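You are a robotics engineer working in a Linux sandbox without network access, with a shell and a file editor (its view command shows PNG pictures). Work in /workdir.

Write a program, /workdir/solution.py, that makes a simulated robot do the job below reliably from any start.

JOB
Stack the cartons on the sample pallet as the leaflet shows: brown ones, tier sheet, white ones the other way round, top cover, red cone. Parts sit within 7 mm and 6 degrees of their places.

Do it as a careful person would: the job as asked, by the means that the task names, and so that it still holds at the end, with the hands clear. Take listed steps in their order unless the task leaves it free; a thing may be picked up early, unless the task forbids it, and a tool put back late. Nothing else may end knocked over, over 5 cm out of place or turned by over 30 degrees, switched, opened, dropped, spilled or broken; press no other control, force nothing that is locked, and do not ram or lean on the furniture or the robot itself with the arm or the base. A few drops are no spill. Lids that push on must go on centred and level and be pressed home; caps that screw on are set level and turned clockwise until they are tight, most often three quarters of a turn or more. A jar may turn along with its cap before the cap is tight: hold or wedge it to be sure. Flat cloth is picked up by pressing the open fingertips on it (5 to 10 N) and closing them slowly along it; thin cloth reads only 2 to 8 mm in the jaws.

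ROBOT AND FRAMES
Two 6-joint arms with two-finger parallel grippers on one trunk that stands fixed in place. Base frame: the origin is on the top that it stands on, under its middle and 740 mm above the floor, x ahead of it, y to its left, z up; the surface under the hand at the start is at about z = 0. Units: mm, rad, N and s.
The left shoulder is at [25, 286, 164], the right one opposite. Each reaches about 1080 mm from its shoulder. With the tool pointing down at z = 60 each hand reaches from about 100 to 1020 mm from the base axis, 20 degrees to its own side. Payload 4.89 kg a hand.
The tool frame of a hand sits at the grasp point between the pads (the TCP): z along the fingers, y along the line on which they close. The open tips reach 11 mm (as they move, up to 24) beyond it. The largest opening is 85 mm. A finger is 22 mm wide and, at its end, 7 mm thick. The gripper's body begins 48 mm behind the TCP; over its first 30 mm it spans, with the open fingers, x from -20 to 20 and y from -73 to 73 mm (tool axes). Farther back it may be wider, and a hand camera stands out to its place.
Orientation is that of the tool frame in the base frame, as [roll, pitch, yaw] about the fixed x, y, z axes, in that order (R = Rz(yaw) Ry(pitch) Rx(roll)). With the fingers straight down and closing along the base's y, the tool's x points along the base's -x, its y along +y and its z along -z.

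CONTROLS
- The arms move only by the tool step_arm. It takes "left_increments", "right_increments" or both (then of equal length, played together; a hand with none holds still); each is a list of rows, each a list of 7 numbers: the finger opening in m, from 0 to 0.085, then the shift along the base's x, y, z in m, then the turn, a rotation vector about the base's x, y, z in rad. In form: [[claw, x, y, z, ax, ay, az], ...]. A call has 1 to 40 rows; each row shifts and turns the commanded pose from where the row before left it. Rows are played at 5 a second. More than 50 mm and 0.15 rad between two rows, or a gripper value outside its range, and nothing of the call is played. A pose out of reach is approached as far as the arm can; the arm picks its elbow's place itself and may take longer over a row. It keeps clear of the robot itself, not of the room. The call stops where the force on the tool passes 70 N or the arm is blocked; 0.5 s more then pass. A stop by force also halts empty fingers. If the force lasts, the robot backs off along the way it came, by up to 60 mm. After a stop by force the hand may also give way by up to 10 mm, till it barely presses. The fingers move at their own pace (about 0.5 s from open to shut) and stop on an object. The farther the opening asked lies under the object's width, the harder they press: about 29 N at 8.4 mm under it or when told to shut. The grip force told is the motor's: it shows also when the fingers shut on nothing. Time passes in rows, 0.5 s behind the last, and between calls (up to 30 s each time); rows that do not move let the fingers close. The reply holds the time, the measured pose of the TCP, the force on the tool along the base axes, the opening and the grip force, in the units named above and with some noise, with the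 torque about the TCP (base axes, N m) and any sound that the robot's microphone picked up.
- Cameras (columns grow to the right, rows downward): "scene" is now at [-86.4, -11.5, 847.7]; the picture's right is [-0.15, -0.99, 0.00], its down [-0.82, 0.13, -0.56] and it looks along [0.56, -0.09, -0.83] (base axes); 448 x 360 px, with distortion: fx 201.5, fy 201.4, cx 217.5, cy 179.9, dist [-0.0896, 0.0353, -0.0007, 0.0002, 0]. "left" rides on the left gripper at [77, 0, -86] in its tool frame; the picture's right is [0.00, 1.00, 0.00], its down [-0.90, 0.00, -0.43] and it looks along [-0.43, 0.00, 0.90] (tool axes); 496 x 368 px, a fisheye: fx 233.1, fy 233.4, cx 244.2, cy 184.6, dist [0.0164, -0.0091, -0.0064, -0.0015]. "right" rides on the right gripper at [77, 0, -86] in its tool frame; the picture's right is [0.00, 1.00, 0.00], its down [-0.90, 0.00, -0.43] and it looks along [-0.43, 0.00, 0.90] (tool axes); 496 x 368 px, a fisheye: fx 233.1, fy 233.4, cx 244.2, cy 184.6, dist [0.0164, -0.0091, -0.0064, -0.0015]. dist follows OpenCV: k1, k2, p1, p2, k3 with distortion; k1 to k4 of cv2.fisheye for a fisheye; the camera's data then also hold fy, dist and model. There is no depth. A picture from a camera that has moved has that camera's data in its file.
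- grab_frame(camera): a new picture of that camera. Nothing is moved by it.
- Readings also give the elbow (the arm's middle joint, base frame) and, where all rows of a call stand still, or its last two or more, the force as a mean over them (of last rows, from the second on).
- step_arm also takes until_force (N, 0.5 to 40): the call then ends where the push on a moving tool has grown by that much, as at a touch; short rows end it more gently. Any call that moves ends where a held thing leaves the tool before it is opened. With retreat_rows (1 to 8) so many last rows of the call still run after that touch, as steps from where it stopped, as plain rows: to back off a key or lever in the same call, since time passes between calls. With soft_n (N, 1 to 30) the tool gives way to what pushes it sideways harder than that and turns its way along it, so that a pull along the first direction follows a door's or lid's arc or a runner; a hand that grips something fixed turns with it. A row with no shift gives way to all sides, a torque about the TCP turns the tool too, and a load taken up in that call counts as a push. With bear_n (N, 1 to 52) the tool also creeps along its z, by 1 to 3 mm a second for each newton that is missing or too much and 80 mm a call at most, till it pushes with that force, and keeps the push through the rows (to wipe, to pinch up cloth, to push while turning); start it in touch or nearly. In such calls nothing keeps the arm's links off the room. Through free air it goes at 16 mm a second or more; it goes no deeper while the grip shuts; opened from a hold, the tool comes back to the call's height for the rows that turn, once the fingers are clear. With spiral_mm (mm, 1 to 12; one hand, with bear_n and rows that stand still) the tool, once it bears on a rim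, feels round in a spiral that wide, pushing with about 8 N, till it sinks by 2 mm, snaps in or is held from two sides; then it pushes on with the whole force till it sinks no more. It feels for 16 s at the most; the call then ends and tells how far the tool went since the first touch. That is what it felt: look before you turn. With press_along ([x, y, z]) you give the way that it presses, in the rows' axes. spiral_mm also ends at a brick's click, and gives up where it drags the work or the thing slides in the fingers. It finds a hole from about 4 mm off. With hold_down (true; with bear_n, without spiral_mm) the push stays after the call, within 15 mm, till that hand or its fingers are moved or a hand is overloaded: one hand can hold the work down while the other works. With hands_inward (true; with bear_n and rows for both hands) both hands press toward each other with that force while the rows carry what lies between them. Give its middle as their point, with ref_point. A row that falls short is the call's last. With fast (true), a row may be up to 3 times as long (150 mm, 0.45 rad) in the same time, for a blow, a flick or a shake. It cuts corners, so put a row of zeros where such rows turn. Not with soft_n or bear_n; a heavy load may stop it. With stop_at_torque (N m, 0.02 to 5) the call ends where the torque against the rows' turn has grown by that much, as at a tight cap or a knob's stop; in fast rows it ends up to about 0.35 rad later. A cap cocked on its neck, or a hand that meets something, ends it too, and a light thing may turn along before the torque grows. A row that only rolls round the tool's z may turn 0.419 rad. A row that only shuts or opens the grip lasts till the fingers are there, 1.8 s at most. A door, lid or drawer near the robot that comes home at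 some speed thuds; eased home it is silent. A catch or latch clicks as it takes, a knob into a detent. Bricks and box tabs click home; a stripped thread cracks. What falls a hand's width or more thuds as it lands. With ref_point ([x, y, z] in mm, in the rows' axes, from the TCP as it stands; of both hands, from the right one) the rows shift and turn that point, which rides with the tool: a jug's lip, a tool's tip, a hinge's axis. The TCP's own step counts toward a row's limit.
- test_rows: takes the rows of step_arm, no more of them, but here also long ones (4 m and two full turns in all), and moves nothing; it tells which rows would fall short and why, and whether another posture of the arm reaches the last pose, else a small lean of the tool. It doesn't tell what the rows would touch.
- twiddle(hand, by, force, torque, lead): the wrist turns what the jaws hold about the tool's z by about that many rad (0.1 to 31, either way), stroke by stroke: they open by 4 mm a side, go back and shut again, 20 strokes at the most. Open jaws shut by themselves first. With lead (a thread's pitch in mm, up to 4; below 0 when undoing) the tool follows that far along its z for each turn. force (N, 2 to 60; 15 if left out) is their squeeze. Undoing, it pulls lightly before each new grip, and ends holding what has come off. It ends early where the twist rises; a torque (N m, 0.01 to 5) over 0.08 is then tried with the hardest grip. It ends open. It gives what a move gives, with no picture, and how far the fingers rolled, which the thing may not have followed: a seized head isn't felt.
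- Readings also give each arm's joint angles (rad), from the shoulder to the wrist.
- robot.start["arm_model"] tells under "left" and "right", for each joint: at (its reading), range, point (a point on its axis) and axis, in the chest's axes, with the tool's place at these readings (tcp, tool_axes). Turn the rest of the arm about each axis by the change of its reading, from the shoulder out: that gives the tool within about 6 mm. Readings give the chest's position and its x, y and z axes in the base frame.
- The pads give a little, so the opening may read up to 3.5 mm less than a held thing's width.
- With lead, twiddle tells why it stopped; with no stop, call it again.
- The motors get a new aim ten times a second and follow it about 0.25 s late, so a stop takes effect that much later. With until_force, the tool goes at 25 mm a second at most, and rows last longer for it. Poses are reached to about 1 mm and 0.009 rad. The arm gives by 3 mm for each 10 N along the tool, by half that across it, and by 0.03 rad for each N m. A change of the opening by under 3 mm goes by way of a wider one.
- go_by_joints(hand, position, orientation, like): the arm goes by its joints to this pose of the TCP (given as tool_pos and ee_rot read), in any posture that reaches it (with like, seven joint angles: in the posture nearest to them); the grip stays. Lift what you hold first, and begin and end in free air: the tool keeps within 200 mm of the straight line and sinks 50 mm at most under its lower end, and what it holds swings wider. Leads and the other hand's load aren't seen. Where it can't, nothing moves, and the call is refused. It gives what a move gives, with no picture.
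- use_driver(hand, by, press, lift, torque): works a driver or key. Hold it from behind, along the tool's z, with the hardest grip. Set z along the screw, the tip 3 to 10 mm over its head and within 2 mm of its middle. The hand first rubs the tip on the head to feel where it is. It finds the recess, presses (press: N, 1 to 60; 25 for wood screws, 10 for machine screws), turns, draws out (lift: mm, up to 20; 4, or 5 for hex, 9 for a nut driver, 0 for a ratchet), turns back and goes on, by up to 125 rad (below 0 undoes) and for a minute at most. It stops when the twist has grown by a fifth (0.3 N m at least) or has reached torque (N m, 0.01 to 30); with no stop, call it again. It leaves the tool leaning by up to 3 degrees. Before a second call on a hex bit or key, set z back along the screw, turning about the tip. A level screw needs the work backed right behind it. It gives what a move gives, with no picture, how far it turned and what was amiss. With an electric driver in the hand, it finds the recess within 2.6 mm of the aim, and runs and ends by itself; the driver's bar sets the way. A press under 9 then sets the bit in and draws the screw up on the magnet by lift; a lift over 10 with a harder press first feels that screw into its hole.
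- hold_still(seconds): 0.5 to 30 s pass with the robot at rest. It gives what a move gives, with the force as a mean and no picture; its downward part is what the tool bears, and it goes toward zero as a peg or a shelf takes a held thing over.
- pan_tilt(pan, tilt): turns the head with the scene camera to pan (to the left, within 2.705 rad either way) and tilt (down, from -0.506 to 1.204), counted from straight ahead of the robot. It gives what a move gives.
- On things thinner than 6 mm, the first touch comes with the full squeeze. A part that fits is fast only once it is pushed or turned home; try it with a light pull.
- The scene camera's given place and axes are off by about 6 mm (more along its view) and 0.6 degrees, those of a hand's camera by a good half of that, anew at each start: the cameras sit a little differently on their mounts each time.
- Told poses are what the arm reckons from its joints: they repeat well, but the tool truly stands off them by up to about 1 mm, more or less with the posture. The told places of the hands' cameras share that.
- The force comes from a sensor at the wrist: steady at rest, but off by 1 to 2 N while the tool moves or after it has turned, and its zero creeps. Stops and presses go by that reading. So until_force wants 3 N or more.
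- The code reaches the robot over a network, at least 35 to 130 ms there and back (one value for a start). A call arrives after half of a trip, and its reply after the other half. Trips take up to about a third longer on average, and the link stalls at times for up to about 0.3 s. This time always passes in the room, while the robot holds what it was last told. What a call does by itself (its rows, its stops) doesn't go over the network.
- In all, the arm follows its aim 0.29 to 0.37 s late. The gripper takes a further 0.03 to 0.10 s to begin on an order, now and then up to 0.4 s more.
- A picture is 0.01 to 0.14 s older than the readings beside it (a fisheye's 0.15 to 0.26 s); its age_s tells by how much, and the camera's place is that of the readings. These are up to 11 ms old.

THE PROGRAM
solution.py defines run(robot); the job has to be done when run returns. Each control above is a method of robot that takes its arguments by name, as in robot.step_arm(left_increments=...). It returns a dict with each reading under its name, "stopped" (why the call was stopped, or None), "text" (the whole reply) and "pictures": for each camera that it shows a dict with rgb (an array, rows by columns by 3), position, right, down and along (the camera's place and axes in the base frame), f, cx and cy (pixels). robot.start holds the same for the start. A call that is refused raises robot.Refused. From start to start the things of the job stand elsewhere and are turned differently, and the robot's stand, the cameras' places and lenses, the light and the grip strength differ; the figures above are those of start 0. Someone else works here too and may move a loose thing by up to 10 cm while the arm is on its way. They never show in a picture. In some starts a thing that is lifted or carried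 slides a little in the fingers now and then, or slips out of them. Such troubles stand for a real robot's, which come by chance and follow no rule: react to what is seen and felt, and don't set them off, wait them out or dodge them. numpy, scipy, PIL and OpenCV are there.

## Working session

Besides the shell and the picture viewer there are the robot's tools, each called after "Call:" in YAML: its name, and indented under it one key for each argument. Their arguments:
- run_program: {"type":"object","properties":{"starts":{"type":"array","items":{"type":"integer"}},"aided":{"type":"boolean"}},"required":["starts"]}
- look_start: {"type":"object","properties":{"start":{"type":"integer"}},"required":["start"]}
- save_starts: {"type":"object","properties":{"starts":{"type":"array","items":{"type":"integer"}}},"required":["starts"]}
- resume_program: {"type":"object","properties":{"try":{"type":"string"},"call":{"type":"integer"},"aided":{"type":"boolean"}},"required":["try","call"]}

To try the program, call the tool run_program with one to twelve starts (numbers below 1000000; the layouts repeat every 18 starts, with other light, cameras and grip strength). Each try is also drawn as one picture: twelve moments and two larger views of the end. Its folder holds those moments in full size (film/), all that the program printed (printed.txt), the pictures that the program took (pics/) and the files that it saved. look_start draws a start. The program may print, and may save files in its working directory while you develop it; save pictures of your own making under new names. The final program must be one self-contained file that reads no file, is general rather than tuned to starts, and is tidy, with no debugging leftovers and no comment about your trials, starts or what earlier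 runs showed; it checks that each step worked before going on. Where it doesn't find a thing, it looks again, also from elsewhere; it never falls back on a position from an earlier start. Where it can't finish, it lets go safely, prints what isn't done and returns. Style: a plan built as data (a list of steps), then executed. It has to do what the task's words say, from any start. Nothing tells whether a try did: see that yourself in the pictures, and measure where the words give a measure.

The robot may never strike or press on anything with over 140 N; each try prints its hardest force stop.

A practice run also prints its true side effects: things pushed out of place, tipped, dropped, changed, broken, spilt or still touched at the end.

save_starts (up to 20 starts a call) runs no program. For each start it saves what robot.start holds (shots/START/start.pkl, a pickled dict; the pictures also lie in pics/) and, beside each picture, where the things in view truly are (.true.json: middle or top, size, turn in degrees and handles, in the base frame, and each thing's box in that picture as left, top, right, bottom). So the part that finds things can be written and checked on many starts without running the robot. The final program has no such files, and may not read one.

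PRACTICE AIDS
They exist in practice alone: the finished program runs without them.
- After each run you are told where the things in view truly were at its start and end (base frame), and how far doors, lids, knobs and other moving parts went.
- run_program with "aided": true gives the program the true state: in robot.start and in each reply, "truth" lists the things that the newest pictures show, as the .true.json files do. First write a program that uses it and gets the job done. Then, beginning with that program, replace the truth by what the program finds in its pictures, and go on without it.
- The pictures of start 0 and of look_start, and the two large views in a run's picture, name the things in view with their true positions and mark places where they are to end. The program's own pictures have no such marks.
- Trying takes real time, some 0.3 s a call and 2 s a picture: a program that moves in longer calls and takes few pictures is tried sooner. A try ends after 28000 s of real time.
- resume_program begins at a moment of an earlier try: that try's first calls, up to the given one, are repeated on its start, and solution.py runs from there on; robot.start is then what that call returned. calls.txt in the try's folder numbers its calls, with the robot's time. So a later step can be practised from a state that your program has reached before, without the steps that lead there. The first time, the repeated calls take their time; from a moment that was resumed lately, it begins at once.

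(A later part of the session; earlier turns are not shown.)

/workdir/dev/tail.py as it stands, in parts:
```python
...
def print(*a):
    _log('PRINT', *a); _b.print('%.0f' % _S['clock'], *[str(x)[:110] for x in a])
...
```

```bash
        if distance(pose, self.home) > 30 or abs(yaw_of(pose) - yaw_of(self.home)) > 0.25:
            raise Upset("the leaflet is not back in its place")
        self.away = False


# ------------------------------------------------------------------------------------------------ the job

@dataclass(eq=False)
class Step:
    """Put a thing of this shape at this place on the pallet."""

    name: str
    shape: Shape
    place: np.ndarray  # of the thing's top, in the frame of the pallet
    offset: float = 0  # of the grip along the place's x: a carton is held where a finger fits into the tier's hollow
    tries: int = 0
    done: bool = False


def make_plan(gap=3.5):
    """Two pinwheels of opposite hand. Each is laid so that only its last carton has a neighbour alongside."""
    along, across = (50 + gap) / 2, (110 + gap) / 2

    def tier(shape, hand, height):
        places = frames(yaw=hand * PI / 2 * np.arange(4)) @ frame(-along, hand * across, height)
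        return [Step(f"{shape.name} {number}", shape, place, 12) for number, place in enumerate(places, 1)]

    return [*tier(BROWN, -1, 55),
            Step(SHEET.name, SHEET, frame(z=59)),
            *tier(WHITE, 1, 114),
            Step(COVER.name, COVER, frame(z=117)),
            Step(CONE.name, CONE, frame(z=187))]


class Stacker:
    """Carries out a plan with one arm at a time."""

    def __init__(self, robot, plan):
        self.plan = plan
        self.left = Arm(robot, "left", [frame(380, 400, 330)], frames(510, [320, 50, -200], 360))
        self.right = Arm(robot, "right", [frame(410, -245, 390), frame(230, -262, 520, -0.5, 0, -0.2)],
                         frames(510, [-300, -560], 360))
        self.arm = self.left
        self.leaflet = LeafletKeeper(self.left)
        self.deck = None  # the pose of the pallet
        self.loose = []  # sightings of the things that are still to be stacked
        self.way_back = None  # where the hand can set down what it holds

    # ---- keeping track of things

    def stack_height(self):
        return PALLET.size[2] + max((step.place[2, 3] for step in self.plan if step.tries), default=0)

    def note(self, sightings):
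        """Enters sightings among the loose things, the better of two that share a spot."""
        fresh = []
        for seen in sorted(sightings, key=lambda seen: -seen.evidence) + self.loose:
            if not any(other.shape is seen.shape and distance(other.pose, seen.pose) < 45 for other in fresh):
                fresh.append(seen)
        self.loose = fresh

    def take_stock(self, views):
        """Searches the views for all that is still to be stacked."""
        found = []
        for shape in {step.shape for step in self.plan if not step.done}:
            for view in views:
                found += view.search(shape, 22 if shape is SHEET else shape.size[2])
        self.note([seen for seen in found if seen.support > (0.5 if seen.shape is CONE else 0.68)
                   and np.abs((inv(self.deck) @ seen.pose)[:2, 3]).max() > 100 and seen.pose[0, 3] > 240])

    def calibrate(self, shape, height, views):
        """Finds a flat thing and, by viewing it from several sides, how the camera really sits on the hand."""
        arm = self.arm
        seen = max((seen for view in views for seen in view.search(shape, height)),
                   key=lambda seen: seen.evidence, default=Sighting(shape, None))
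        if seen.support < 0.5:
            raise Upset(f"the {shape.name} is not to be seen")
        close = [arm.look(frame(*seen.pose[:2, 3], z, arm.bearing(seen.pose) + turn) @ frame(ahead))
                 for turn, ahead, z in ((-1.6, 40, 170), (0, 0, 260), (1.6, 40, 170))]
        pose = close[1].locate(shape, seen.pose, 80).pose
        pose = fit(shape, pose, views + close, np.r_[LEVEL, MOUNT], (8, 6, 4, 3, 2, 1.5, 1.5))
        if min(view.judge(shape, pose).support for view in close) < 0.5:
            raise Upset(f"the views of the {shape.name} disagree")
        arm.mount, arm.calibrated = inv(close[0].told) @ close[0].pose, True
        return pose

    def survey(self, shift=frame()):
        arm = self.arm
        arm.rise(self.stack_height() + 60, claw=85)
        views = [arm.look(lookout @ shift) for lookout in arm.lookouts]
        if not arm.calibrated and arm is self.left:
            self.deck = self.calibrate(PALLET, 36, views)
            self.deck = self.deck @ frame(yaw=wrap(yaw_of(self.deck), PI) - yaw_of(self.deck))
        elif not arm.calibrated:
            self.calibrate(SHEET, 22, views)
        self.take_stock(views)

    def inspect(self, shape):
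        """Looks at what has been laid of a tier; a thing that is out of place counts as loose again."""
        laid = [step for step in self.plan if step.shape is shape and step.tries]
        arm = self.arm
        height = self.stack_height()
        arm.rise(height + 45)
        view = arm.look(frame(*self.deck[:2, 3], height + 100, yaw_of(arm.pose)), claw=85)
        for step in laid:
            place = self.deck @ step.place
            seen = view.locate(shape, place, 20)
            turn = abs(wrap(yaw_of(seen.pose) - yaw_of(place), shape.symmetry))
            step.done = seen.support > 0.5 and distance(seen.pose, place) < 4 and turn < 0.06
            if not step.done and seen.support > 0.6:
                self.note([seen])

    # ---- sharing the work between the arms

    def engage(self, arm):
        """Makes room for an arm to work."""
        if arm is self.right and self.leaflet.away and self.left.holds() and self.arm is self.right:
            return
        if self.arm is self.right:
            self.retire()
        if arm is self.right:
            self.left.rise(260)
            self.leaflet.hold_aside(self.loose)
            self.arm = arm
            arm.move(arm.way_out[0])
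        elif self.leaflet.away:
            self.leaflet.set_back()

    def retire(self):
        self.arm.rise(max(self.stack_height() + 60, 200))
        self.arm.move(*self.arm.way_out)
        self.arm = self.left

    def choose(self, shape):
        """The loose thing of a shape that is nearest to the pallet, with an arm that reaches it made ready."""

        def within_reach(arm):
            return [seen for seen in self.loose if seen.shape is shape and arm.reaches(seen.pose)]

        for shift in (None, frame(), frame(40, 60, -50, 0.6), frame(-40, -60, -50, -0.6)):
            for arm in sorted((self.left, self.right), key=lambda arm: arm is not self.arm):
                if shift is not None or not arm.calibrated:
                    self.engage(arm)
                    self.survey(frame() if shift is None else shift)
                if within_reach(arm):
                    self.engage(arm)
                    return min(within_reach(arm), key=lambda seen: distance(seen.pose, self.deck) - 500 * seen.support)
        raise Upset(f"no {shape.name} is to be seen")

    # ---- handling a thing

    def pick(self, shape, pose, hold):
        """Closes in on a thing, looking again on the way, and lifts it. hold is its pose in the hand."""
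        arm = self.arm

        def grasp():
            return arm.facing(pose, shape.symmetry) @ inv(hold)

        arm.rise(self.stack_height() + 50)
        hover = max(160, pose[2, 3] + 100)
        view = arm.look(at_height(grasp(), max(hover, self.stack_height() + 50)), at_height(grasp(), hover), claw=85)
        for look in range(4):
            seen = view.locate(shape, pose, 40)
            if seen.support < 0.55:
                raise Upset(f"the {shape.name} is not where it was")
            shift, pose = distance(seen.pose, pose), seen.pose
            if look and shift < 5:
                break
            view = arm.look(grasp() @ frame(z=45), claw=shape.grip.opening)
        arm.move(grasp() @ frame(z=35))
        if arm.feel(grasp(), 8) and distance(arm.pose, grasp()) > 4:
            raise Upset(f"the fingers met something at the {shape.name}")
        arm.move(claw=0)
        if abs(arm.opening - shape.grip.width) > 4:
            arm.move(claw=shape.grip.opening)
            raise Upset(f"the fingers missed the {shape.name}")
        if distance(at_height(pose, 36), self.deck) > 110:
            self.way_back = arm.pose

    def carry(self, goal, below):
        """Takes the held thing, which reaches so far below the TCP, over everything to a place."""
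        arm = self.arm
        height = max(self.stack_height() + 25, 85) + below
        arm.rise(max(85 + below, arm.pose[2, 3] + 70))
        start, end = arm.coordinates(arm.pose), arm.coordinates(goal)
        climbed = frame(*start + (end - start) * max(0, 1 - 230 / (norm((end - start)[:2]) + 1)))
        arm.move(at_height(climbed, height), at_height(goal, height), pace=30)

    def lay(self, step, place, hold):
        """Sets the held thing down at its place, allowing for how it has slid in the fingers."""
        arm, shape = self.arm, step.shape
        self.carry(place @ inv(hold), shape.size[2] + shape.grip.height)
        above = arm.pose
        slides = frames(around(18, 1.5), 0, np.arange(-24, 5, 2), pitch=around(0.4, 0.04))
        for nudge in frame([0, -2, -2, 2, 2], [0, -2, 2, -2, 2]):
            view = arm.look()
            seen = view.best(shape.close_up(), view.hand @ slides @ hold, 1.5, HELD)
            unmoved = view.judge(shape.close_up(), view.hand @ hold)
            if not arm.holds() or max(seen.support, unmoved.support) < 0.4:
                raise Upset(f"the {shape.name} is not in the hand as it should be")
            held = hold if shape is CONE and seen.support < unmoved.support + 0.25 else inv(view.hand) @ seen.pose
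            goal = place @ nudge @ inv(held)
            arm.move(at_height(goal, arm.pose[2, 3]))
            touched = arm.feel(frame(z=-10) @ goal, 5)
            if not arm.holds():
                raise Upset(f"the {shape.name} slipped out")
            if touched and arm.pose[2, 3] < goal[2, 3] + 7:
                arm.move(claw=shape.grip.opening - 2)
                step.tries += 1
                return
            arm.rise(above[2, 3])
        raise Upset(f"the {shape.name} does not go down into its place")

    def stack(self, step):
        shape = step.shape
        thing = self.choose(shape)
        self.loose.remove(thing)
        nominal = self.deck @ step.place
        place = self.arm.facing(nominal, shape.symmetry)
        hold = frame(-step.offset * place[:3, 0] @ nominal[:3, 0], 0, -shape.grip.height)
        self.pick(shape, thing.pose, hold)
        self.lay(step, place, hold)
        self.inspect(shape)

    def free_hand(self):
        """Sets down whatever the working hand still holds, opens it and lifts it clear."""
        arm = self.arm
        if arm is self.left and self.leaflet.away:
            self.leaflet.set_back()
        if arm.holds():
            self.carry(self.way_back, 70)
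            arm.feel(frame(z=-5) @ self.way_back, 5)
            arm.move(claw=min(arm.opening + 12, 85))
        arm.rise(max(self.stack_height() + 60, 160))

    def recover(self, step):
        """Looks at how things stand around the hand and on the pallet after an upset."""
        arm = self.arm
        self.free_hand()
        if arm.calibrated:
            spot = frame(*arm.pose[:2, 3], 300, arm.bearing(arm.pose))
            self.take_stock([arm.look(spot @ frame(-40), claw=85)])
            if any(other.tries for other in self.plan if other.shape is step.shape):
                self.inspect(step.shape)

    def execute(self):
        self.right.rise(400)
        self.right.move(self.right.way_out[-1])
        upset = None
        for _ in range(4 * len(self.plan)):
            step = next((step for step in self.plan if not step.done), None)
            if step is None:
                break
            try:
                if upset:
                    upset = None
                    self.recover(step)
                else:
                    self.stack(step)
            except Upset as trouble:
                upset = trouble
                print(f"{step.name}: {trouble}")
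        self.free_hand()
        self.engage(self.left)
        self.retire()


def run(robot):
    plan = make_plan()
    Stacker(robot, plan).execute()
    print("Not done:", [step.name for step in plan if not step.done])
E
cat > dev/tail.py <<'E'


# ======== development only
import pickle as _pk, builtins as _b, traceback as _tb, functools as _ft, inspect as _in
np.set_printoptions(linewidth=200, precision=1, suppress=True)
_S = dict(clock=0, pics=[], truth=None, calls=0)
_N = {'pourer carton':'brown carton','seal carton':'white carton','small tier sheet':'tier sheet','top cover':'top cover','warning cone':'red cone','sample pallet':'pallet','leaflet':'leaflet'}
def _log(*a):
    with open('log.txt', 'a') as f: _b.print('%6.1f c%d' % (_S['clock'], _S['calls']), *a, file=f)
def print(*a):
    _log('PRINT', *a); _b.print('%.0f' % _S['clock'], *[str(x)[:110] for x in a])
def _p(T):
    return np.r_[T[:3, 3], np.degrees(Rotation.from_matrix(T[:3, :3]).as_euler('ZXY'))]
def _err(s):
    c = [t for t in _S['truth'] or [] if _N.get(t['name']) == s.shape.name]
    if not c: return ''
    mid = (s.pose @ frame(z=-s.shape.size[2] / 2))[:3, 3]
    t = min(c, key=lambda t: norm(mid - t['centre']))
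    yaw = np.radians(t['yaw'] - (0 if 'carton' in s.shape.name else 90))
    return 'ERR %s tilt %s' % (np.r_[mid - t['centre'], np.degrees(wrap(yaw_of(s.pose) - yaw, s.shape.symmetry))], t['tilt'])
def _s(s): return '%s %s sup %.2f ev %.0f %s' % (s.shape.name, _p(s.pose), s.support, s.evidence, _err(s))
def _wrap(cls, name, before=None, after=None):
    if not hasattr(cls, name): return
    f = getattr(cls, name)
    @_ft.wraps(f)
    def g(self, *a, **k):
        if before: before(self, *a, **k)
        r = f(self, *a, **k)
        if after: after(self, r, *a, **k)
        return r
    setattr(cls, name, g)
def _who(): return '/'.join([f.function for f in _in.stack(0) if f.function not in ('g', '<lambda>', '_who', 'look', 'grab_frame', 'locate', '<listcomp>')][:1])
_wrap(View, 'best', after=lambda v, r, *a, **k: _log('   ', _who(), 'pic', len(_S['pics']) - 1, _s(r), *(['inhand', _p(inv(v.hand) @ r.pose)] if len(a) > 3 and a[3] is HELD else [])))
_wrap(Arm, 'feel', after=lambda s, r, pose, *a, **k: _log('    feel', r, 'short by', (s.pose - pose)[:3, 3], 'op', s.opening))
_wrap(Stacker, 'stack', before=lambda s, step: _log('STEP', step.name))
_wrap(Stacker, 'choose', after=lambda s, r, *a: _log('  chose', s.arm.side, _s(r)))
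_wrap(Stacker, 'calibrate', after=lambda s, r, sh, *a: _log('  calib', _s(Sighting(sh, r)), 'mount', _p(s.arm.mount)))
_wrap(Stacker, 'take_stock', after=lambda s, r, *a, **k: [_log('  loose', _s(x)) for x in s.loose])
_wrap(Stacker, 'inspect', after=lambda s, r, *a, **k: _log('  done', ''.join('x' if p.done else '?' if p.tries else '.' for p in s.plan)))
def _keep(s, v, *a, **k): _S['pics'][-1].update(hand=v.hand, opening=s.opening, mount=s.mount)
_wrap(Arm, 'look', after=_keep)
class _Proxy:
    def __init__(s, r): s.r = r
    def __getattr__(s, n): return getattr(s.r, n)
    def step_arm(s, **k):
        r = s.r.step_arm(**k); _S['clock'] = r['clock']; _S['calls'] += 1
        if r['stopped'] and 'until_force' not in k or 'sound' in r['text'] or 'thud' in r['text']:
            h = 'left' if 'left_increments' in k else 'right'
            _log('  STOP', r['stopped'], r[h + '_tool_pos'], [l[:150] for l in r['text'].split('\n') if 'sound' in l or 'thud' in l])
        return r
    def grab_frame(s, camera):
        r = s.r.grab_frame(camera=camera); _S['truth'] = r.get('truth'); _S['calls'] += 1
        _S['pics'].append(dict(r['pictures'][camera], truth=r.get('truth') or [], cam=camera, tag=_who(), clock=_S['clock'])); return r
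_run = run
def run(robot):
    try: _run(_Proxy(robot))
    except Exception: _log(_tb.format_exc()); raise
    finally: _pk.dump(_S['pics'], open('pics.pkl', 'wb'))
E
cat dev/core.py dev/tail.py > solution.py && python -c "
import solution as s, numpy as np
for p in s.make_plan(): print(p.name, s._p(p.place))"
```

```text
brown carton 1 [-26.8 -56.8  55.   -0.    0.    0. ]
brown carton 2 [-56.8  26.7  55.  -90.    0.    0. ]
brown carton 3 [  26.7   56.8   55.  -180.     0.     0. ]
brown carton 4 [ 56.8 -26.7  55.   90.    0.    0. ]
tier sheet [ 0.  0. 59. -0.  0.  0.]
white carton 1 [-26.8  56.8 114.   -0.    0.    0. ]
white carton 2 [-56.8 -26.7 114.   90.    0.    0. ]
white carton 3 [ 26.7 -56.8 114.  180.    0.    0. ]
white carton 4 [ 56.8  26.7 114.  -90.    0.    0. ]
top cover [  0.   0. 117.  -0.   0.   0.]
red cone [  0.   0. 187.  -0.   0.   0.]
```

Call:
run_program:
  starts: [54,55]
  aided: true

```text
start 54: the program ran to its end; ended at 507 s after 270 calls; force stops 0; side effects: none; picture: runs/014_start54/film.png
truly, at the start (base frame, mm): pourer carton middle [681.0, -215.0, 28.0], turned -113.0 degrees; pourer carton middle [643.0, -36.0, 28.0], turned 169.0 degrees; pourer carton middle [632.0, -372.0, 28.0], turned -149.0 degrees; pourer carton middle [657.0, 75.0, 28.0], turned -177.0 degrees; seal carton middle [624.0, 147.0, 28.0], turned -1.0 degrees; seal carton middle [645.0, -499.0, 28.0], turned 44.0 degrees; seal carton middle [597.0, 301.0, 28.0], turned -150.0 degrees; seal carton middle [648.0, -663.0, 28.0], turned -131.0 degrees; small tier sheet middle [465.0, -435.0, 20.0], turned 90.0 degrees; top cover middle [392.0, 40.0, 12.0], turned 171.0 degrees; warning cone middle [350.0, 225.0, 35.0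], turned -56.0 degrees; sample pallet middle [520.0, -200.0, 18.0], turned 90.0 degrees; leaflet middle [252.0, -318.0, 133.0], turned 94.0 degrees
truly, at the end (base frame, mm): pourer carton middle [493.0, -257.0, 64.0], turned 180.0 degrees; pourer carton middle [463.0, -173.0, 64.0], turned 90.0 degrees; seal carton middle [546.0, -257.0, 123.0], turned 0.0 degrees; seal carton middle [492.0, -143.0, 123.0], turned 0.0 degrees; seal carton middle [461.0, -227.0, 123.0], turned -90.0 degrees; small tier sheet middle [519.0, -200.0, 93.0], turned 90.0 degrees; top cover middle [519.0, -199.0, 142.0], turned -90.0 degrees; warning cone middle [520.0, -200.0, 188.0], turned 0.0 degrees; leaflet middle [253.0, -318.0, 133.0], turned 94.0 degrees
87 brown carton 2: the left hand did not get there: stopped in row 6 (left hand): the held thing left the tool; t
396 white carton 4: the white carton is not where it was
507 Not done: []

start 55: the program ran to its end; ended at 475 s after 255 calls; force stops 0; side effects: seal carton broken; seal carton broken; picture: runs/014_start55/film.png
truly, at the start (base frame, mm): pourer carton middle [667.0, -325.0, 28.0], turned 0.0 degrees; pourer carton middle [663.0, 9.0, 28.0], turned -175.0 degrees; pourer carton middle [636.0, -405.0, 28.0], turned -176.0 degrees; pourer carton middle [665.0, 96.0, 28.0], turned -173.0 degrees; seal carton middle [651.0, 184.0, 28.0], turned 177.0 degrees; seal carton middle [673.0, -137.0, 28.0], turned 95.0 degrees; seal carton middle [630.0, 358.0, 28.0], turned 124.0 degrees; seal carton middle [592.0, -565.0, 28.0], turned 170.0 degrees; small tier sheet middle [465.0, -385.0, 20.0], turned 90.0 degrees; top cover middle [385.0, 85.0, 12.0], turned 87.0 degrees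; warning cone middle [475.0, 241.0, 35.0], turned -122.0 degrees; sample pallet middle [520.0, -150.0, 18.0], turned 90.0 degrees; leaflet middle [228.0, -238.0, 133.0], turned 88.0 degrees
truly, at the end (base frame, mm): pourer carton middle [493.0, -207.0, 64.0], turned 180.0 degrees; pourer carton middle [463.0, -123.0, 64.0], turned 90.0 degrees; seal carton middle [545.0, -207.0, 123.0], turned -180.0 degrees; seal carton middle [494.0, -94.0, 123.0], turned 0.0 degrees; seal carton middle [464.0, -178.0, 123.0], turned -89.0 degrees; small tier sheet middle [521.0, -150.0, 93.0], turned 90.0 degrees; top cover middle [520.0, -150.0, 142.0], turned 90.0 degrees; warning cone middle [521.0, -149.0, 188.0], turned -89.0 degrees; leaflet middle [229.0, -238.0, 133.0], turned 89.0 degrees
312 white carton 2: the white carton is not where it was
475 Not done: []
```

```bash
cd /workdir && grep -v loose runs/014_start55/log.txt | cut -c1-230; cat runs/014_start55/printed.txt; ls runs/014_start55
```

```text
   4.9 c2 STEP brown carton 1
  29.8 c15     calibrate pic 5 pallet [ 518.1 -152.    36.     0.5   -0.    -0. ] sup 0.93 ev 103 ERR [-1.9 -2.   0.   0.5] tilt 0
  29.8 c15   calib pallet [ 520.4 -149.9   36.     0.     0.    -0. ] sup 0.00 ev -inf ERR [0.4 0.1 0.  0. ] tilt 0 mount [ 2.7 -1.3  2.1  0.5 -0.2 -0. ]
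  29.8 c15   chose left brown carton [663.9   8.8  55.    4.7  -0.    0. ] sup 0.99 ev 56 ERR [ 0.9 -0.2 -0.5 -0.3] tilt 0
  48.0 c18     pick pic 6 brown carton [663.7   9.2  55.    4.7  -0.   -0. ] sup 0.96 ev 54 ERR [ 0.7  0.2 -0.5 -0.3] tilt 0
  49.9 c20     pick pic 7 brown carton [664.1   9.4  55.    4.7  -0.   -0. ] sup 0.94 ev 52 ERR [ 1.1  0.4 -0.5 -0.3] tilt 0
  54.1 c22     feel False short by [0.3 0.7 0.3] op 64.5
  62.5 c27     lay pic 8 brown carton [ 493.4 -206.7  137.1    0.3    0.2    0.1] sup 0.79 ev 51 ERR [ 0.4  0.4 -1.4  0.3] tilt 0 inhand [-12.3   0.6   6.3  -0.1   0.2   0.1]
  67.5 c29     feel True short by [-0.2 -0.1  8.1] op 48.5
  72.4 c33     inspect pic 9 brown carton [ 493.5 -206.9   91.    -0.3    0.    -0. ] sup 0.89 ev 47 ERR [ 0.5  0.1 -0.5 -0.3] tilt 0
  72.4 c33   done x..........
  72.4 c33 STEP brown carton 2
  72.4 c33   chose left brown carton [665.3  96.   55.    7.6   0.    0. ] sup 0.99 ev 57 ERR [ 0.3  0.  -0.5  0.6] tilt 0
  77.0 c36     pick pic 10 brown carton [665.8  96.4  55.    7.4   0.   -0. ] sup 0.92 ev 50 ERR [ 0.8  0.4 -0.5  0.4] tilt 0
  78.9 c38     pick pic 11 brown carton [665.6  96.3  55.    7.5   0.   -0. ] sup 0.95 ev 53 ERR [ 0.6  0.3 -0.5  0.5] tilt 0
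  83.2 c40     feel False short by [-0.2 -0.2  0.4] op 64.5
  91.8 c45     lay pic 12 brown carton [ 464.5 -122.   170.5  -89.8   -0.4   -0.9] sup 0.80 ev 52 ERR [ 1.3 -0.4  0.   0.2] tilt 0 inhand [-12.    1.    8.2   0.1  -0.3  -1.1]
  98.0 c47     feel True short by [ 0.1  0.1 10.8] op 48.8
 102.9 c51     inspect pic 13 brown carton [ 493.3 -207.4   91.    -0.3    0.    -0. ] sup 0.94 ev 47 ERR [ 0.3 -0.4 -0.5 -0.3] tilt 0
 102.9 c51     inspect pic 13 brown carton [ 462.7 -122.8   91.   -90.2    0.     0. ] sup 0.95 ev 53 ERR [ 0.7  0.2 -0.5 -0.2] tilt 0
 102.9 c51   done xx.........
 102.9 c51 STEP brown carton 3
 109.1 c54     find pic 14 leaflet [ 228.3 -237.4    0.    -2.1   -0.     0. ] sup 0.92 ev 23 ERR [ 0.3  0.6 -0.5 -0.1] tilt 0
 120.0 c56     feel False short by [-0.1  0.6 -1. ] op 60.0
 148.6 c71     calibrate pic 19 tier sheet [ 463.7 -382.2   22.     1.6   -0.     0. ] sup 0.62 ev 27 ERR [-1.3  2.8 -0.   1.6] tilt 0
 148.6 c71   calib tier sheet [ 464.6 -384.8   22.    -0.1   -0.     0. ] sup 0.00 ev -inf ERR [-0.4  0.2 -0.  -0.1] tilt 0 mount [-2.8  1.5 -7.8 -0.  -0.3  0.1]
 148.6 c71   chose right brown carton [ 666.5 -325.1   55.    -0.1   -0.     0. ] sup 0.98 ev 56 ERR [-0.5 -0.1 -0.5 -0.1] tilt 0
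 160.8 c74     pick pic 20 brown carton [ 666.7 -325.    55.     0.1    0.     0. ] sup 0.97 ev 55 ERR [-0.3 -0.  -0.5  0.1] tilt 0
 162.6 c76     pick pic 21 brown carton [ 666.9 -324.9   55.     0.2    0.     0. ] sup 0.98 ev 55 ERR [-0.1  0.1 -0.5  0.2] tilt 0
 166.9 c78     feel False short by [-0.2 -0.2 -0.1] op 64.0
 174.6 c83     lay pic 22 brown carton [548.3 -93.6 169.3   0.2  -0.3   0.6] sup 0.93 ev 55 ERR [-0.   0.3 -1.2  0.2] tilt 0 inhand [12.4  0.4  7.6  0.  -0.3  0.5]
 180.9 c85     feel True short by [-0.2  0.2  9.2] op 48.8
 185.8 c89     inspect pic 23 brown carton [ 492.9 -207.1   91.    -0.3    0.    -0. ] sup 0.91 ev 49 ERR [-0.1 -0.1 -0.5 -0.3] tilt 0
 185.8 c89     inspect pic 23 brown carton [ 462.4 -122.4   91.   -90.3    0.     0. ] sup 0.96 ev 54 ERR [ 0.4  0.6 -0.5 -0.3] tilt 0
 185.8 c89     inspect pic 23 brown carton [ 546.8  -93.2   91.  -179.8   -0.     0. ] sup 0.98 ev 53 ERR [-0.2 -0.2 -0.5  0.2] tilt 0
 185.8 c89   done xxx........
 185.8 c89 STEP brown carton 4
 185.8 c89   chose right brown carton [ 635.6 -404.9   55.     3.6    0.     0. ] sup 0.98 ev 56 ERR [-0.4  0.1 -0.5 -0.4] tilt 0
 190.8 c92     pick pic 24 brown carton [ 636.  -404.4   55.     3.5    0.     0. ] sup 0.98 ev 55 ERR [ 0.   0.6 -0.5 -0.5] tilt 0
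 192.6 c94     pick pic 25 brown carton [ 636.2 -404.6   55.     3.5    0.     0. ] sup 0.98 ev 55 ERR [ 0.2  0.4 -0.5 -0.5] tilt 0
 196.8 c96     feel False short by [0.1 0.2 0.6] op 64.0
 205.6 c101     lay pic 26 brown carton [ 576.9 -176.   168.9   89.7    0.7   -0.8] sup 0.82 ev 55 ERR [-0.4  1.4 -0.6 -0.3] tilt 1 inhand [-11.8   0.2   7.7  -0.1   0.5  -0.8]
 211.8 c103     feel True short by [ 0.5  0.2 10.4] op 48.8
 216.8 c107     inspect pic 27 brown carton [ 492.1 -206.5   91.    -0.4    0.    -0. ] sup 0.95 ev 53 ERR [-0.9  0.5 -0.5 -0.4] tilt 0
 216.8 c107     inspect pic 27 brown carton [ 461.9 -121.9   91.   -90.2    0.     0. ] sup 0.98 ev 51 ERR [-0.1  1.1 -0.5 -0.2] tilt 0
 216.8 c107     inspect pic 27 brown carton [ 546.8  -92.5   91.  -179.9   -0.     0. ] sup 0.96 ev 44 ERR [-0.2  0.5 -0.5  0.1] tilt 0
 216.8 c107     inspect pic 27 brown carton [ 578.  -177.    91.    90.4   -0.    -0. ] sup 0.97 ev 55 ERR [ 0.  -0.  -0.5  0.4] tilt 0
 216.8 c107   done xxxx.......
 216.8 c107 STEP tier sheet
 216.8 c107   chose right tier sheet [ 464.7 -384.8   22.    -0.     0.     0. ] sup 0.99 ev 71 ERR [-0.3  0.2  0.  -0. ] tilt 0
 222.6 c110     pick pic 28 tier sheet [ 464.9 -385.    22.    -0.1    0.     0. ] sup 0.99 ev 71 ERR [-0.1  0.  -0.  -0.1] tilt 0
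 224.8 c112     pick pic 29 tier sheet [ 464.9 -384.8   22.    -0.     0.     0. ] sup 0.93 ev 46 ERR [-0.1  0.2  0.  -0. ] tilt 0
 229.1 c114     feel False short by [ 0.  -0.   0.2] op 27.5
 236.6 c119     lay pic 30 tier sheet [ 520.3 -149.1  120.5    0.1    0.1   -0. ] sup 0.75 ev 31 ERR [-0.7 -0.1  0.5  0.1] tilt 0 inhand [-0.2  0.1 -6.5 -0.   0.1 -0. ]
 240.5 c121     feel True short by [-0.3 -0.1 10.7] op 15.5
 245.0 c125     inspect pic 31 tier sheet [ 520.4 -149.9   95.     0.     0.    -0. ] sup 0.98 ev 64 ERR [-0.6  0.1  0.   0. ] tilt 0
 245.0 c125   done xxxxx......
 245.0 c125 STEP white carton 1
 245.0 c125   chose right white carton [ 673.1 -136.4   55.    94.7   -0.     0. ] sup 0.98 ev 55 ERR [ 0.1  0.6 -0.5 -0.3] tilt 0
 250.5 c128     pick pic 32 white carton [ 672.4 -136.3   55.    94.8   -0.     0. ] sup 0.96 ev 54 ERR [-0.6  0.7 -0.5 -0.2] tilt 0
 252.3 c130     pick pic 33 white carton [ 672.6 -135.8   55.    94.8   -0.     0. ] sup 0.82 ev 40 ERR [-0.4  1.2 -0.5 -0.2] tilt 0
 256.6 c132     feel False short by [-0.6 -0.  -0.3] op 64.5
 265.8 c137     lay pic 34 white carton [492.6 -93.3 174.    0.4   0.3  -0.6] sup 0.77 ev 49 ERR [-0.1  0.8  0.5  0.4] tilt 0 inhand [-13.2   0.2   9.    0.    0.4  -0.5]
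 269.8 c139     feel True short by [-0.1 -0.2 10.3] op 48.8
 274.5 c143     inspect pic 35 white carton [493.5 -93.1 150.   -0.2   0.   -0. ] sup 0.97 ev 54 ERR [-0.5  0.9 -0.5 -0.2] tilt 0
 274.5 c143   done xxxxxx.....
 274.5 c143 STEP white carton 2
 274.5 c143   chose right white carton [ 591.7 -565.6   55.   170.3    0.    -0. ] sup 0.99 ev 56 ERR [-0.3 -0.6 -0.5  0.3] tilt 0
 280.0 c146     pick pic 36 white carton [ 592.3 -565.3   55.   170.    -0.    -0. ] sup 0.98 ev 56 ERR [ 0.3 -0.3 -0.5  0. ] tilt 0
 281.8 c148     pick pic 37 white carton [ 592.2 -565.6   55.   170.1   -0.     0. ] sup 0.96 ev 54 ERR [ 0.2 -0.6 -0.5  0.1] tilt 0
 286.0 c150     feel False short by [ 0.2 -0.3 -0.2] op 64.5
 295.6 c155     lay pic 38 white carton [ 464.2 -177.5  225.3   89.2   -0.6   -5.5] sup 0.72 ev 25 ERR [ 0.5  1.2 -3.1 -0.8] tilt 0 inhand [-13.3   0.    4.7  -0.9  -0.5  -5.2]
 301.6 c157     feel True short by [ 0.4  0.  11.9] op 45.5
 306.3 c161     inspect pic 39 white carton [493.4 -92.9 150.   -0.3   0.   -0. ] sup 0.97 ev 46 ERR [-0.6  1.1 -0.5 -0.3] tilt 0
 306.3 c161     inspect pic 39 white carton [ 475.7 -176.9  150.    90.4   -0.    -0. ] sup 0.73 ev 32 ERR [11.7  1.1 -0.5 -0.6] tilt 0
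 306.3 c161   done xxxxxx?....
 306.3 c161 STEP white carton 2
 306.3 c161   chose right white carton [ 475.7 -176.9  150.    90.4   -0.    -0. ] sup 0.73 ev 32 ERR [11.7  1.1 -0.5 -0.6] tilt 0
 309.9 c164     pick pic 40 white carton [ 463.2 -177.2  150.    91.2   -0.    -0. ] sup 0.63 ev 22 ERR [-0.8  0.8 -0.5  0.2] tilt 0
 311.9 c166     pick pic 41 white carton [ 463.3 -171.4  150.    90.    -0.    -0. ] sup 0.42 ev 2 ERR [-0.7  6.6 -0.5 -1. ] tilt 0
 311.9 c166 PRINT white carton 2: the white carton is not where it was
 322.4 c172     inspect pic 43 white carton [493.4 -93.3 150.   -0.2   0.   -0. ] sup 0.98 ev 55 ERR [-0.6  0.7 -0.5 -0.2] tilt 0
 322.4 c172     inspect pic 43 white carton [ 462.2 -177.6  150.    90.2   -0.    -0. ] sup 0.62 ev 21 ERR [-1.8  0.4 -0.5 -0.8] tilt 0
 322.4 c172   done xxxxxxx....
 322.4 c172 STEP white carton 3
 334.9 c176     feel True short by [-0.4  0.2  1.9] op 3.2
 343.8 c180     find pic 44 leaflet [ 228.7 -237.4    0.    -0.8   -0.     0. ] sup 0.80 ev 19 ERR [-0.2  0.6 -0.5  0.2] tilt 0
 343.8 c180   chose left white carton [651.5 183.7  55.  176.8   0.    0. ] sup 0.98 ev 56 ERR [ 0.5 -0.3 -0.5 -0.2] tilt 0
 350.0 c183     pick pic 45 white carton [652.5 183.9  55.  176.8   0.    0. ] sup 0.97 ev 55 ERR [ 1.5 -0.1 -0.5 -0.2] tilt 0
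 351.9 c185     pick pic 46 white carton [652.2 184.   55.  176.8   0.    0. ] sup 0.96 ev 54 ERR [ 1.2  0.  -0.5 -0.2] tilt 0
 356.2 c187     feel False short by [0.3 0.2 0.4] op 64.5
 364.9 c192     lay pic 47 white carton [ 549.5 -206.1  222.5   -0.4   -0.2    0.7] sup 0.79 ev 51 ERR [ 3.2 -0.2 -6.  -0.4] tilt 0 inhand [14.6  0.5  1.5 -0.2 -0.2  0.9]
 371.1 c194     feel True short by [ 0.6 -0.1  4.4] op 45.5
 376.1 c198     inspect pic 48 white carton [494.3 -93.5 150.   -0.1   0.   -0. ] sup 0.94 ev 51 ERR [ 0.3  0.5 -0.5 -0.1] tilt 0
 376.1 c198     inspect pic 48 white carton [ 465.1 -177.7  150.    90.8   -0.    -0. ] sup 0.59 ev 19 ERR [ 1.1  0.3 -0.5 -0.2] tilt 0
 376.1 c198     inspect pic 48 white carton [ 545.9 -207.6  150.  -179.7   -0.     0. ] sup 0.63 ev 21 ERR [ 0.9 -0.6 -0.5  0.3] tilt 0
 376.1 c198   done xxxxxxxx...
 376.1 c198 STEP white carton 4
 376.1 c198   chose left white carton [630.2 358.7  55.  123.9  -0.   -0. ] sup 0.99 ev 57 ERR [ 0.2  0.7 -0.5 -0.1] tilt 0
 382.3 c201     pick pic 49 white carton [631.3 358.8  55.  123.9  -0.   -0. ] sup 0.98 ev 56 ERR [ 1.3  0.8 -0.5 -0.1] tilt 0
 384.1 c203     pick pic 50 white carton [631.8 358.3  55.  123.8   0.    0. ] sup 0.96 ev 54 ERR [ 1.8  0.3 -0.5 -0.2] tilt 0
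 388.4 c205     feel False short by [0.  0.1 0.5] op 64.5
 398.4 c210     lay pic 51 white carton [ 577.9 -123.2  228.5  -89.6   -0.2   -0.5] sup 0.73 ev 44 ERR [ 0.8 -0.5  0.   0.4] tilt 1 inhand [-12.4   0.6   7.9   0.3   0.2  -0.8]
 404.6 c212     feel True short by [-0.1 -0.6 10.5] op 48.5
 409.4 c216     inspect pic 52 white carton [494.3 -94.  150.   -0.    0.   -0. ] sup 0.97 ev 54 ERR [ 0.3 -0.  -0.5 -0. ] tilt 0
 409.4 c216     inspect pic 52 white carton [ 465.  -178.6  150.    91.1   -0.    -0. ] sup 0.65 ev 24 ERR [ 1.  -0.6 -0.5  0.1] tilt 0
 409.4 c216     inspect pic 52 white carton [ 545.9 -207.7  150.  -179.4   -0.     0. ] sup 0.66 ev 21 ERR [ 0.9 -0.7 -0.5  0.6] tilt 0
 409.4 c216     inspect pic 52 white carton [ 577.3 -123.   150.   -90.2    0.     0. ] sup 0.97 ev 55 ERR [ 1.3 -0.  -0.5 -0.2] tilt 0
 409.4 c216   done xxxxxxxxx..
 409.4 c216 STEP top cover
 409.4 c216   chose left top cover [384.1  85.7  23.  177.2  -0.   -0. ] sup 0.97 ev 68 ERR [-0.9  0.7 -0.5  0.2] tilt 0
 415.4 c219     pick pic 53 top cover [385.5  84.8  23.  177.3  -0.   -0. ] sup 0.99 ev 71 ERR [ 0.5 -0.2 -0.5  0.3] tilt 0
 417.6 c221     pick pic 54 top cover [385.5  85.1  23.  177.3  -0.   -0. ] sup 0.96 ev 49 ERR [ 0.5  0.1 -0.5  0.3] tilt 0
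 421.9 c223     feel False short by [ 0.  -0.2  0.1] op 28.0
 430.1 c228     lay pic 55 top cover [ 520.5 -149.1  198.6   -0.2    0.1    0.2] sup 0.82 ev 35 ERR [ 0.5 -0.1  0.1 -0.2] tilt 0 inhand [-0.1  0.3 -6.4 -0.2  0.3  0.1]
 434.8 c230     feel True short by [ 0.1 -0.1 10.5] op 15.5
 439.3 c234     inspect pic 56 top cover [ 521.  -149.8  153.     0.4    0.    -0. ] sup 0.96 ev 61 ERR [ 1.   0.2 -0.5  0.4] tilt 0
 439.3 c234   done xxxxxxxxxx.
 439.3 c234 STEP red cone
 439.3 c234   chose left red cone [475.1 241.5  70.   57.5   0.   -0. ] sup 0.93 ev 35 ERR [ 0.1  0.5  0.  -0.5] tilt 0
 444.4 c237     pick pic 57 red cone [475.5 241.1  70.   58.    0.    0. ] sup 0.85 ev 29 ERR [0.5 0.1 0.  0. ] tilt 0
 446.3 c239     pick pic 58 red cone [475.9 241.3  70.   58.2   0.    0. ] sup 0.79 ev 25 ERR [0.9 0.3 0.  0.2] tilt 0
 450.6 c241     feel False short by [ 0.2 -0.5  0.4] op 60.5
 459.3 c246     lay pic 59 red cone [ 517.8 -149.3  250.    -0.9   -1.8    0.3] sup 0.81 ev 16 ERR [-0.4 -0.4  2.1 -0.9] tilt 1 inhand [-1.9  0.9  4.3 -0.7 -1.6 -0. ]
 463.2 c248     feel True short by [ 0.  -0.1 12.3] op 32.8
 467.8 c252     inspect pic 60 red cone [ 521.8 -148.8  223.     0.7    0.    -0. ] sup 0.76 ev 24 ERR [ 0.8  0.2  0.  -0.3] tilt 0
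 467.8 c252   done xxxxxxxxxxx
 475.1 c255 PRINT Not done: []
312 white carton 2: the white carton is not where it was
475 Not done: []
calls.txt
film
film.png
log.txt
pics
pics.pkl
printed.txt
solution.py
```

View /workdir/runs/014_start55/film.png

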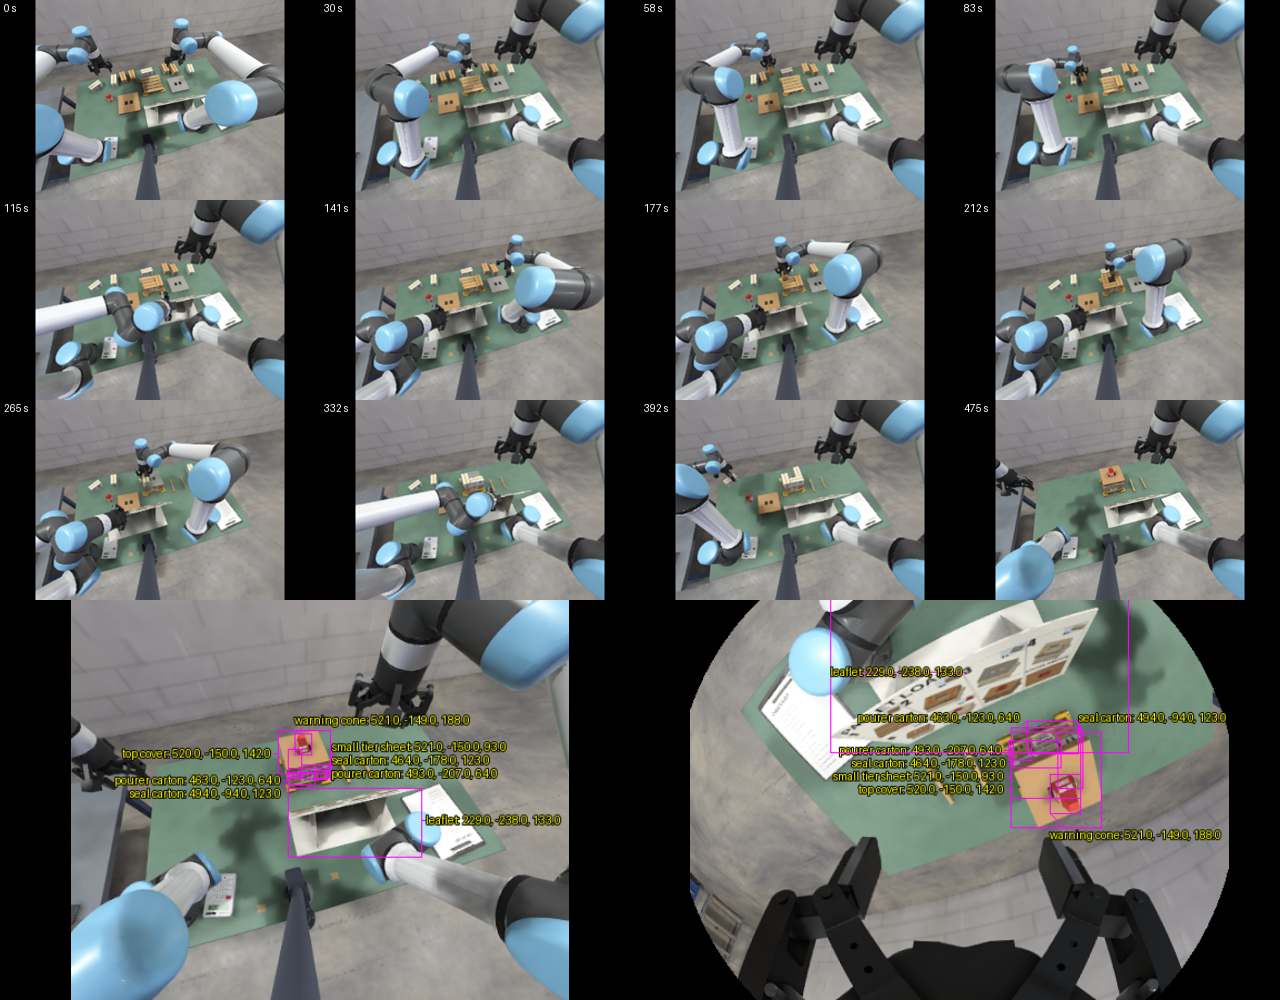

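```bash
cd /workdir && cat dev/show.py; python dev/show.py runs/014_start55/pics.pkl 1.3 2 37 38 39 52; ls -la dev/*.png | tail -3; python - <<'E'
import pickle
P=pickle.load(open('runs/014_start55/pics.pkl','rb'))
for t in P[52]['truth']:
    if 'seal' in t['name']: print(t)
E
grep -h "grip" runs/010*/log.txt | awk '{print $2,$3}' | tr '\n' ';'
```

```text
import pickle,cv2,numpy as np,sys
P=pickle.load(open(sys.argv[1],'rb')); sc=float(sys.argv[2]); nc=int(sys.argv[3])
idx=[int(a) for a in sys.argv[4:]] or range(len(P))
ims=[]
for i in idx:
    im=cv2.resize(P[i]['rgb'][:,:,::-1],(int(496*sc),int(368*sc)),interpolation=cv2.INTER_CUBIC); cv2.putText(im,f"{i} {P[i].get('tag','')}",(3,16),0,0.55,(0,255,255),1); ims.append(im)
while len(ims)%nc: ims.append(ims[0]*0)
cv2.imwrite('dev/t.png',np.vstack([np.hstack(ims[i:i+nc]) for i in range(0,len(ims),nc)]))
-rw-r--r-- 1 agent agent 1546838 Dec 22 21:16 dev/s0_right.png
-rw-r--r-- 1 agent agent 1567162 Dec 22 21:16 dev/s0_scene.png
-rw-r--r-- 1 agent agent 1715855 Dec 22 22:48 dev/t.png
{'name': 'seal carton', 'centre': [545.0, -207.0, 123.0], 'size': [110.0, 50.0, 55.0], 'yaw': -180.0, 'tilt': 0, 'foot_top_z': [95.0, 150.0]}
{'name': 'seal carton', 'centre': [494.0, -94.0, 123.0], 'size': [110.0, 50.0, 55.0], 'yaw': 0.0, 'tilt': 0, 'foot_top_z': [95.0, 150.0]}
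{'name': 'seal carton', 'centre': [576.0, -123.0, 123.0], 'size': [110.0, 50.0, 55.0], 'yaw': 90.0, 'tilt': 0, 'foot_top_z': [95.0, 150.0]}
{'name': 'seal carton', 'centre': [464.0, -178.0, 123.0], 'size': [110.0, 50.0, 55.0], 'yaw': -89.0, 'tilt': 0, 'foot_top_z': [95.0, 150.0]}
49.3 28.8;48.6 28.4;grip 2.8;48.6 28.5;49.3 29.0;15.7 28.8;48.6 28.4;0.0 23.1;48.6 28.3;grip 2.8;48.6 27.9;48.6 28.2;15.7 28.5;32.9 29.0;49.2 28.6;grip 2.7;49.2 28.8;48.9 28.8;48.9 27.7;15.6 29.2;48.3 27.7;48.3 27.8;grip 2.7;48.9 28.5;47.7 27.7;15.6 28.9;0.0 22.7;32.7 28.3;48.9 29.7;48.9 29.8;grip 2.7;48.9 29.7;48.9 29.3;15.7 29.6;48.9 29.2;48.9 29.8;grip 3.2;48.9 29.8;48.9 30.0;15.7 29.1;32.7 29.4;49.2 24.3;49.2 24.9;grip 2.9;49.2 24.7;49.2 24.6;15.6 24.8;48.8 24.7;48.8 24.7;48.8 24.4;grip 2.9;48.8 24.7;48.8 24.1;48.8 24.4;15.6 25.0;32.9 24.4;
```

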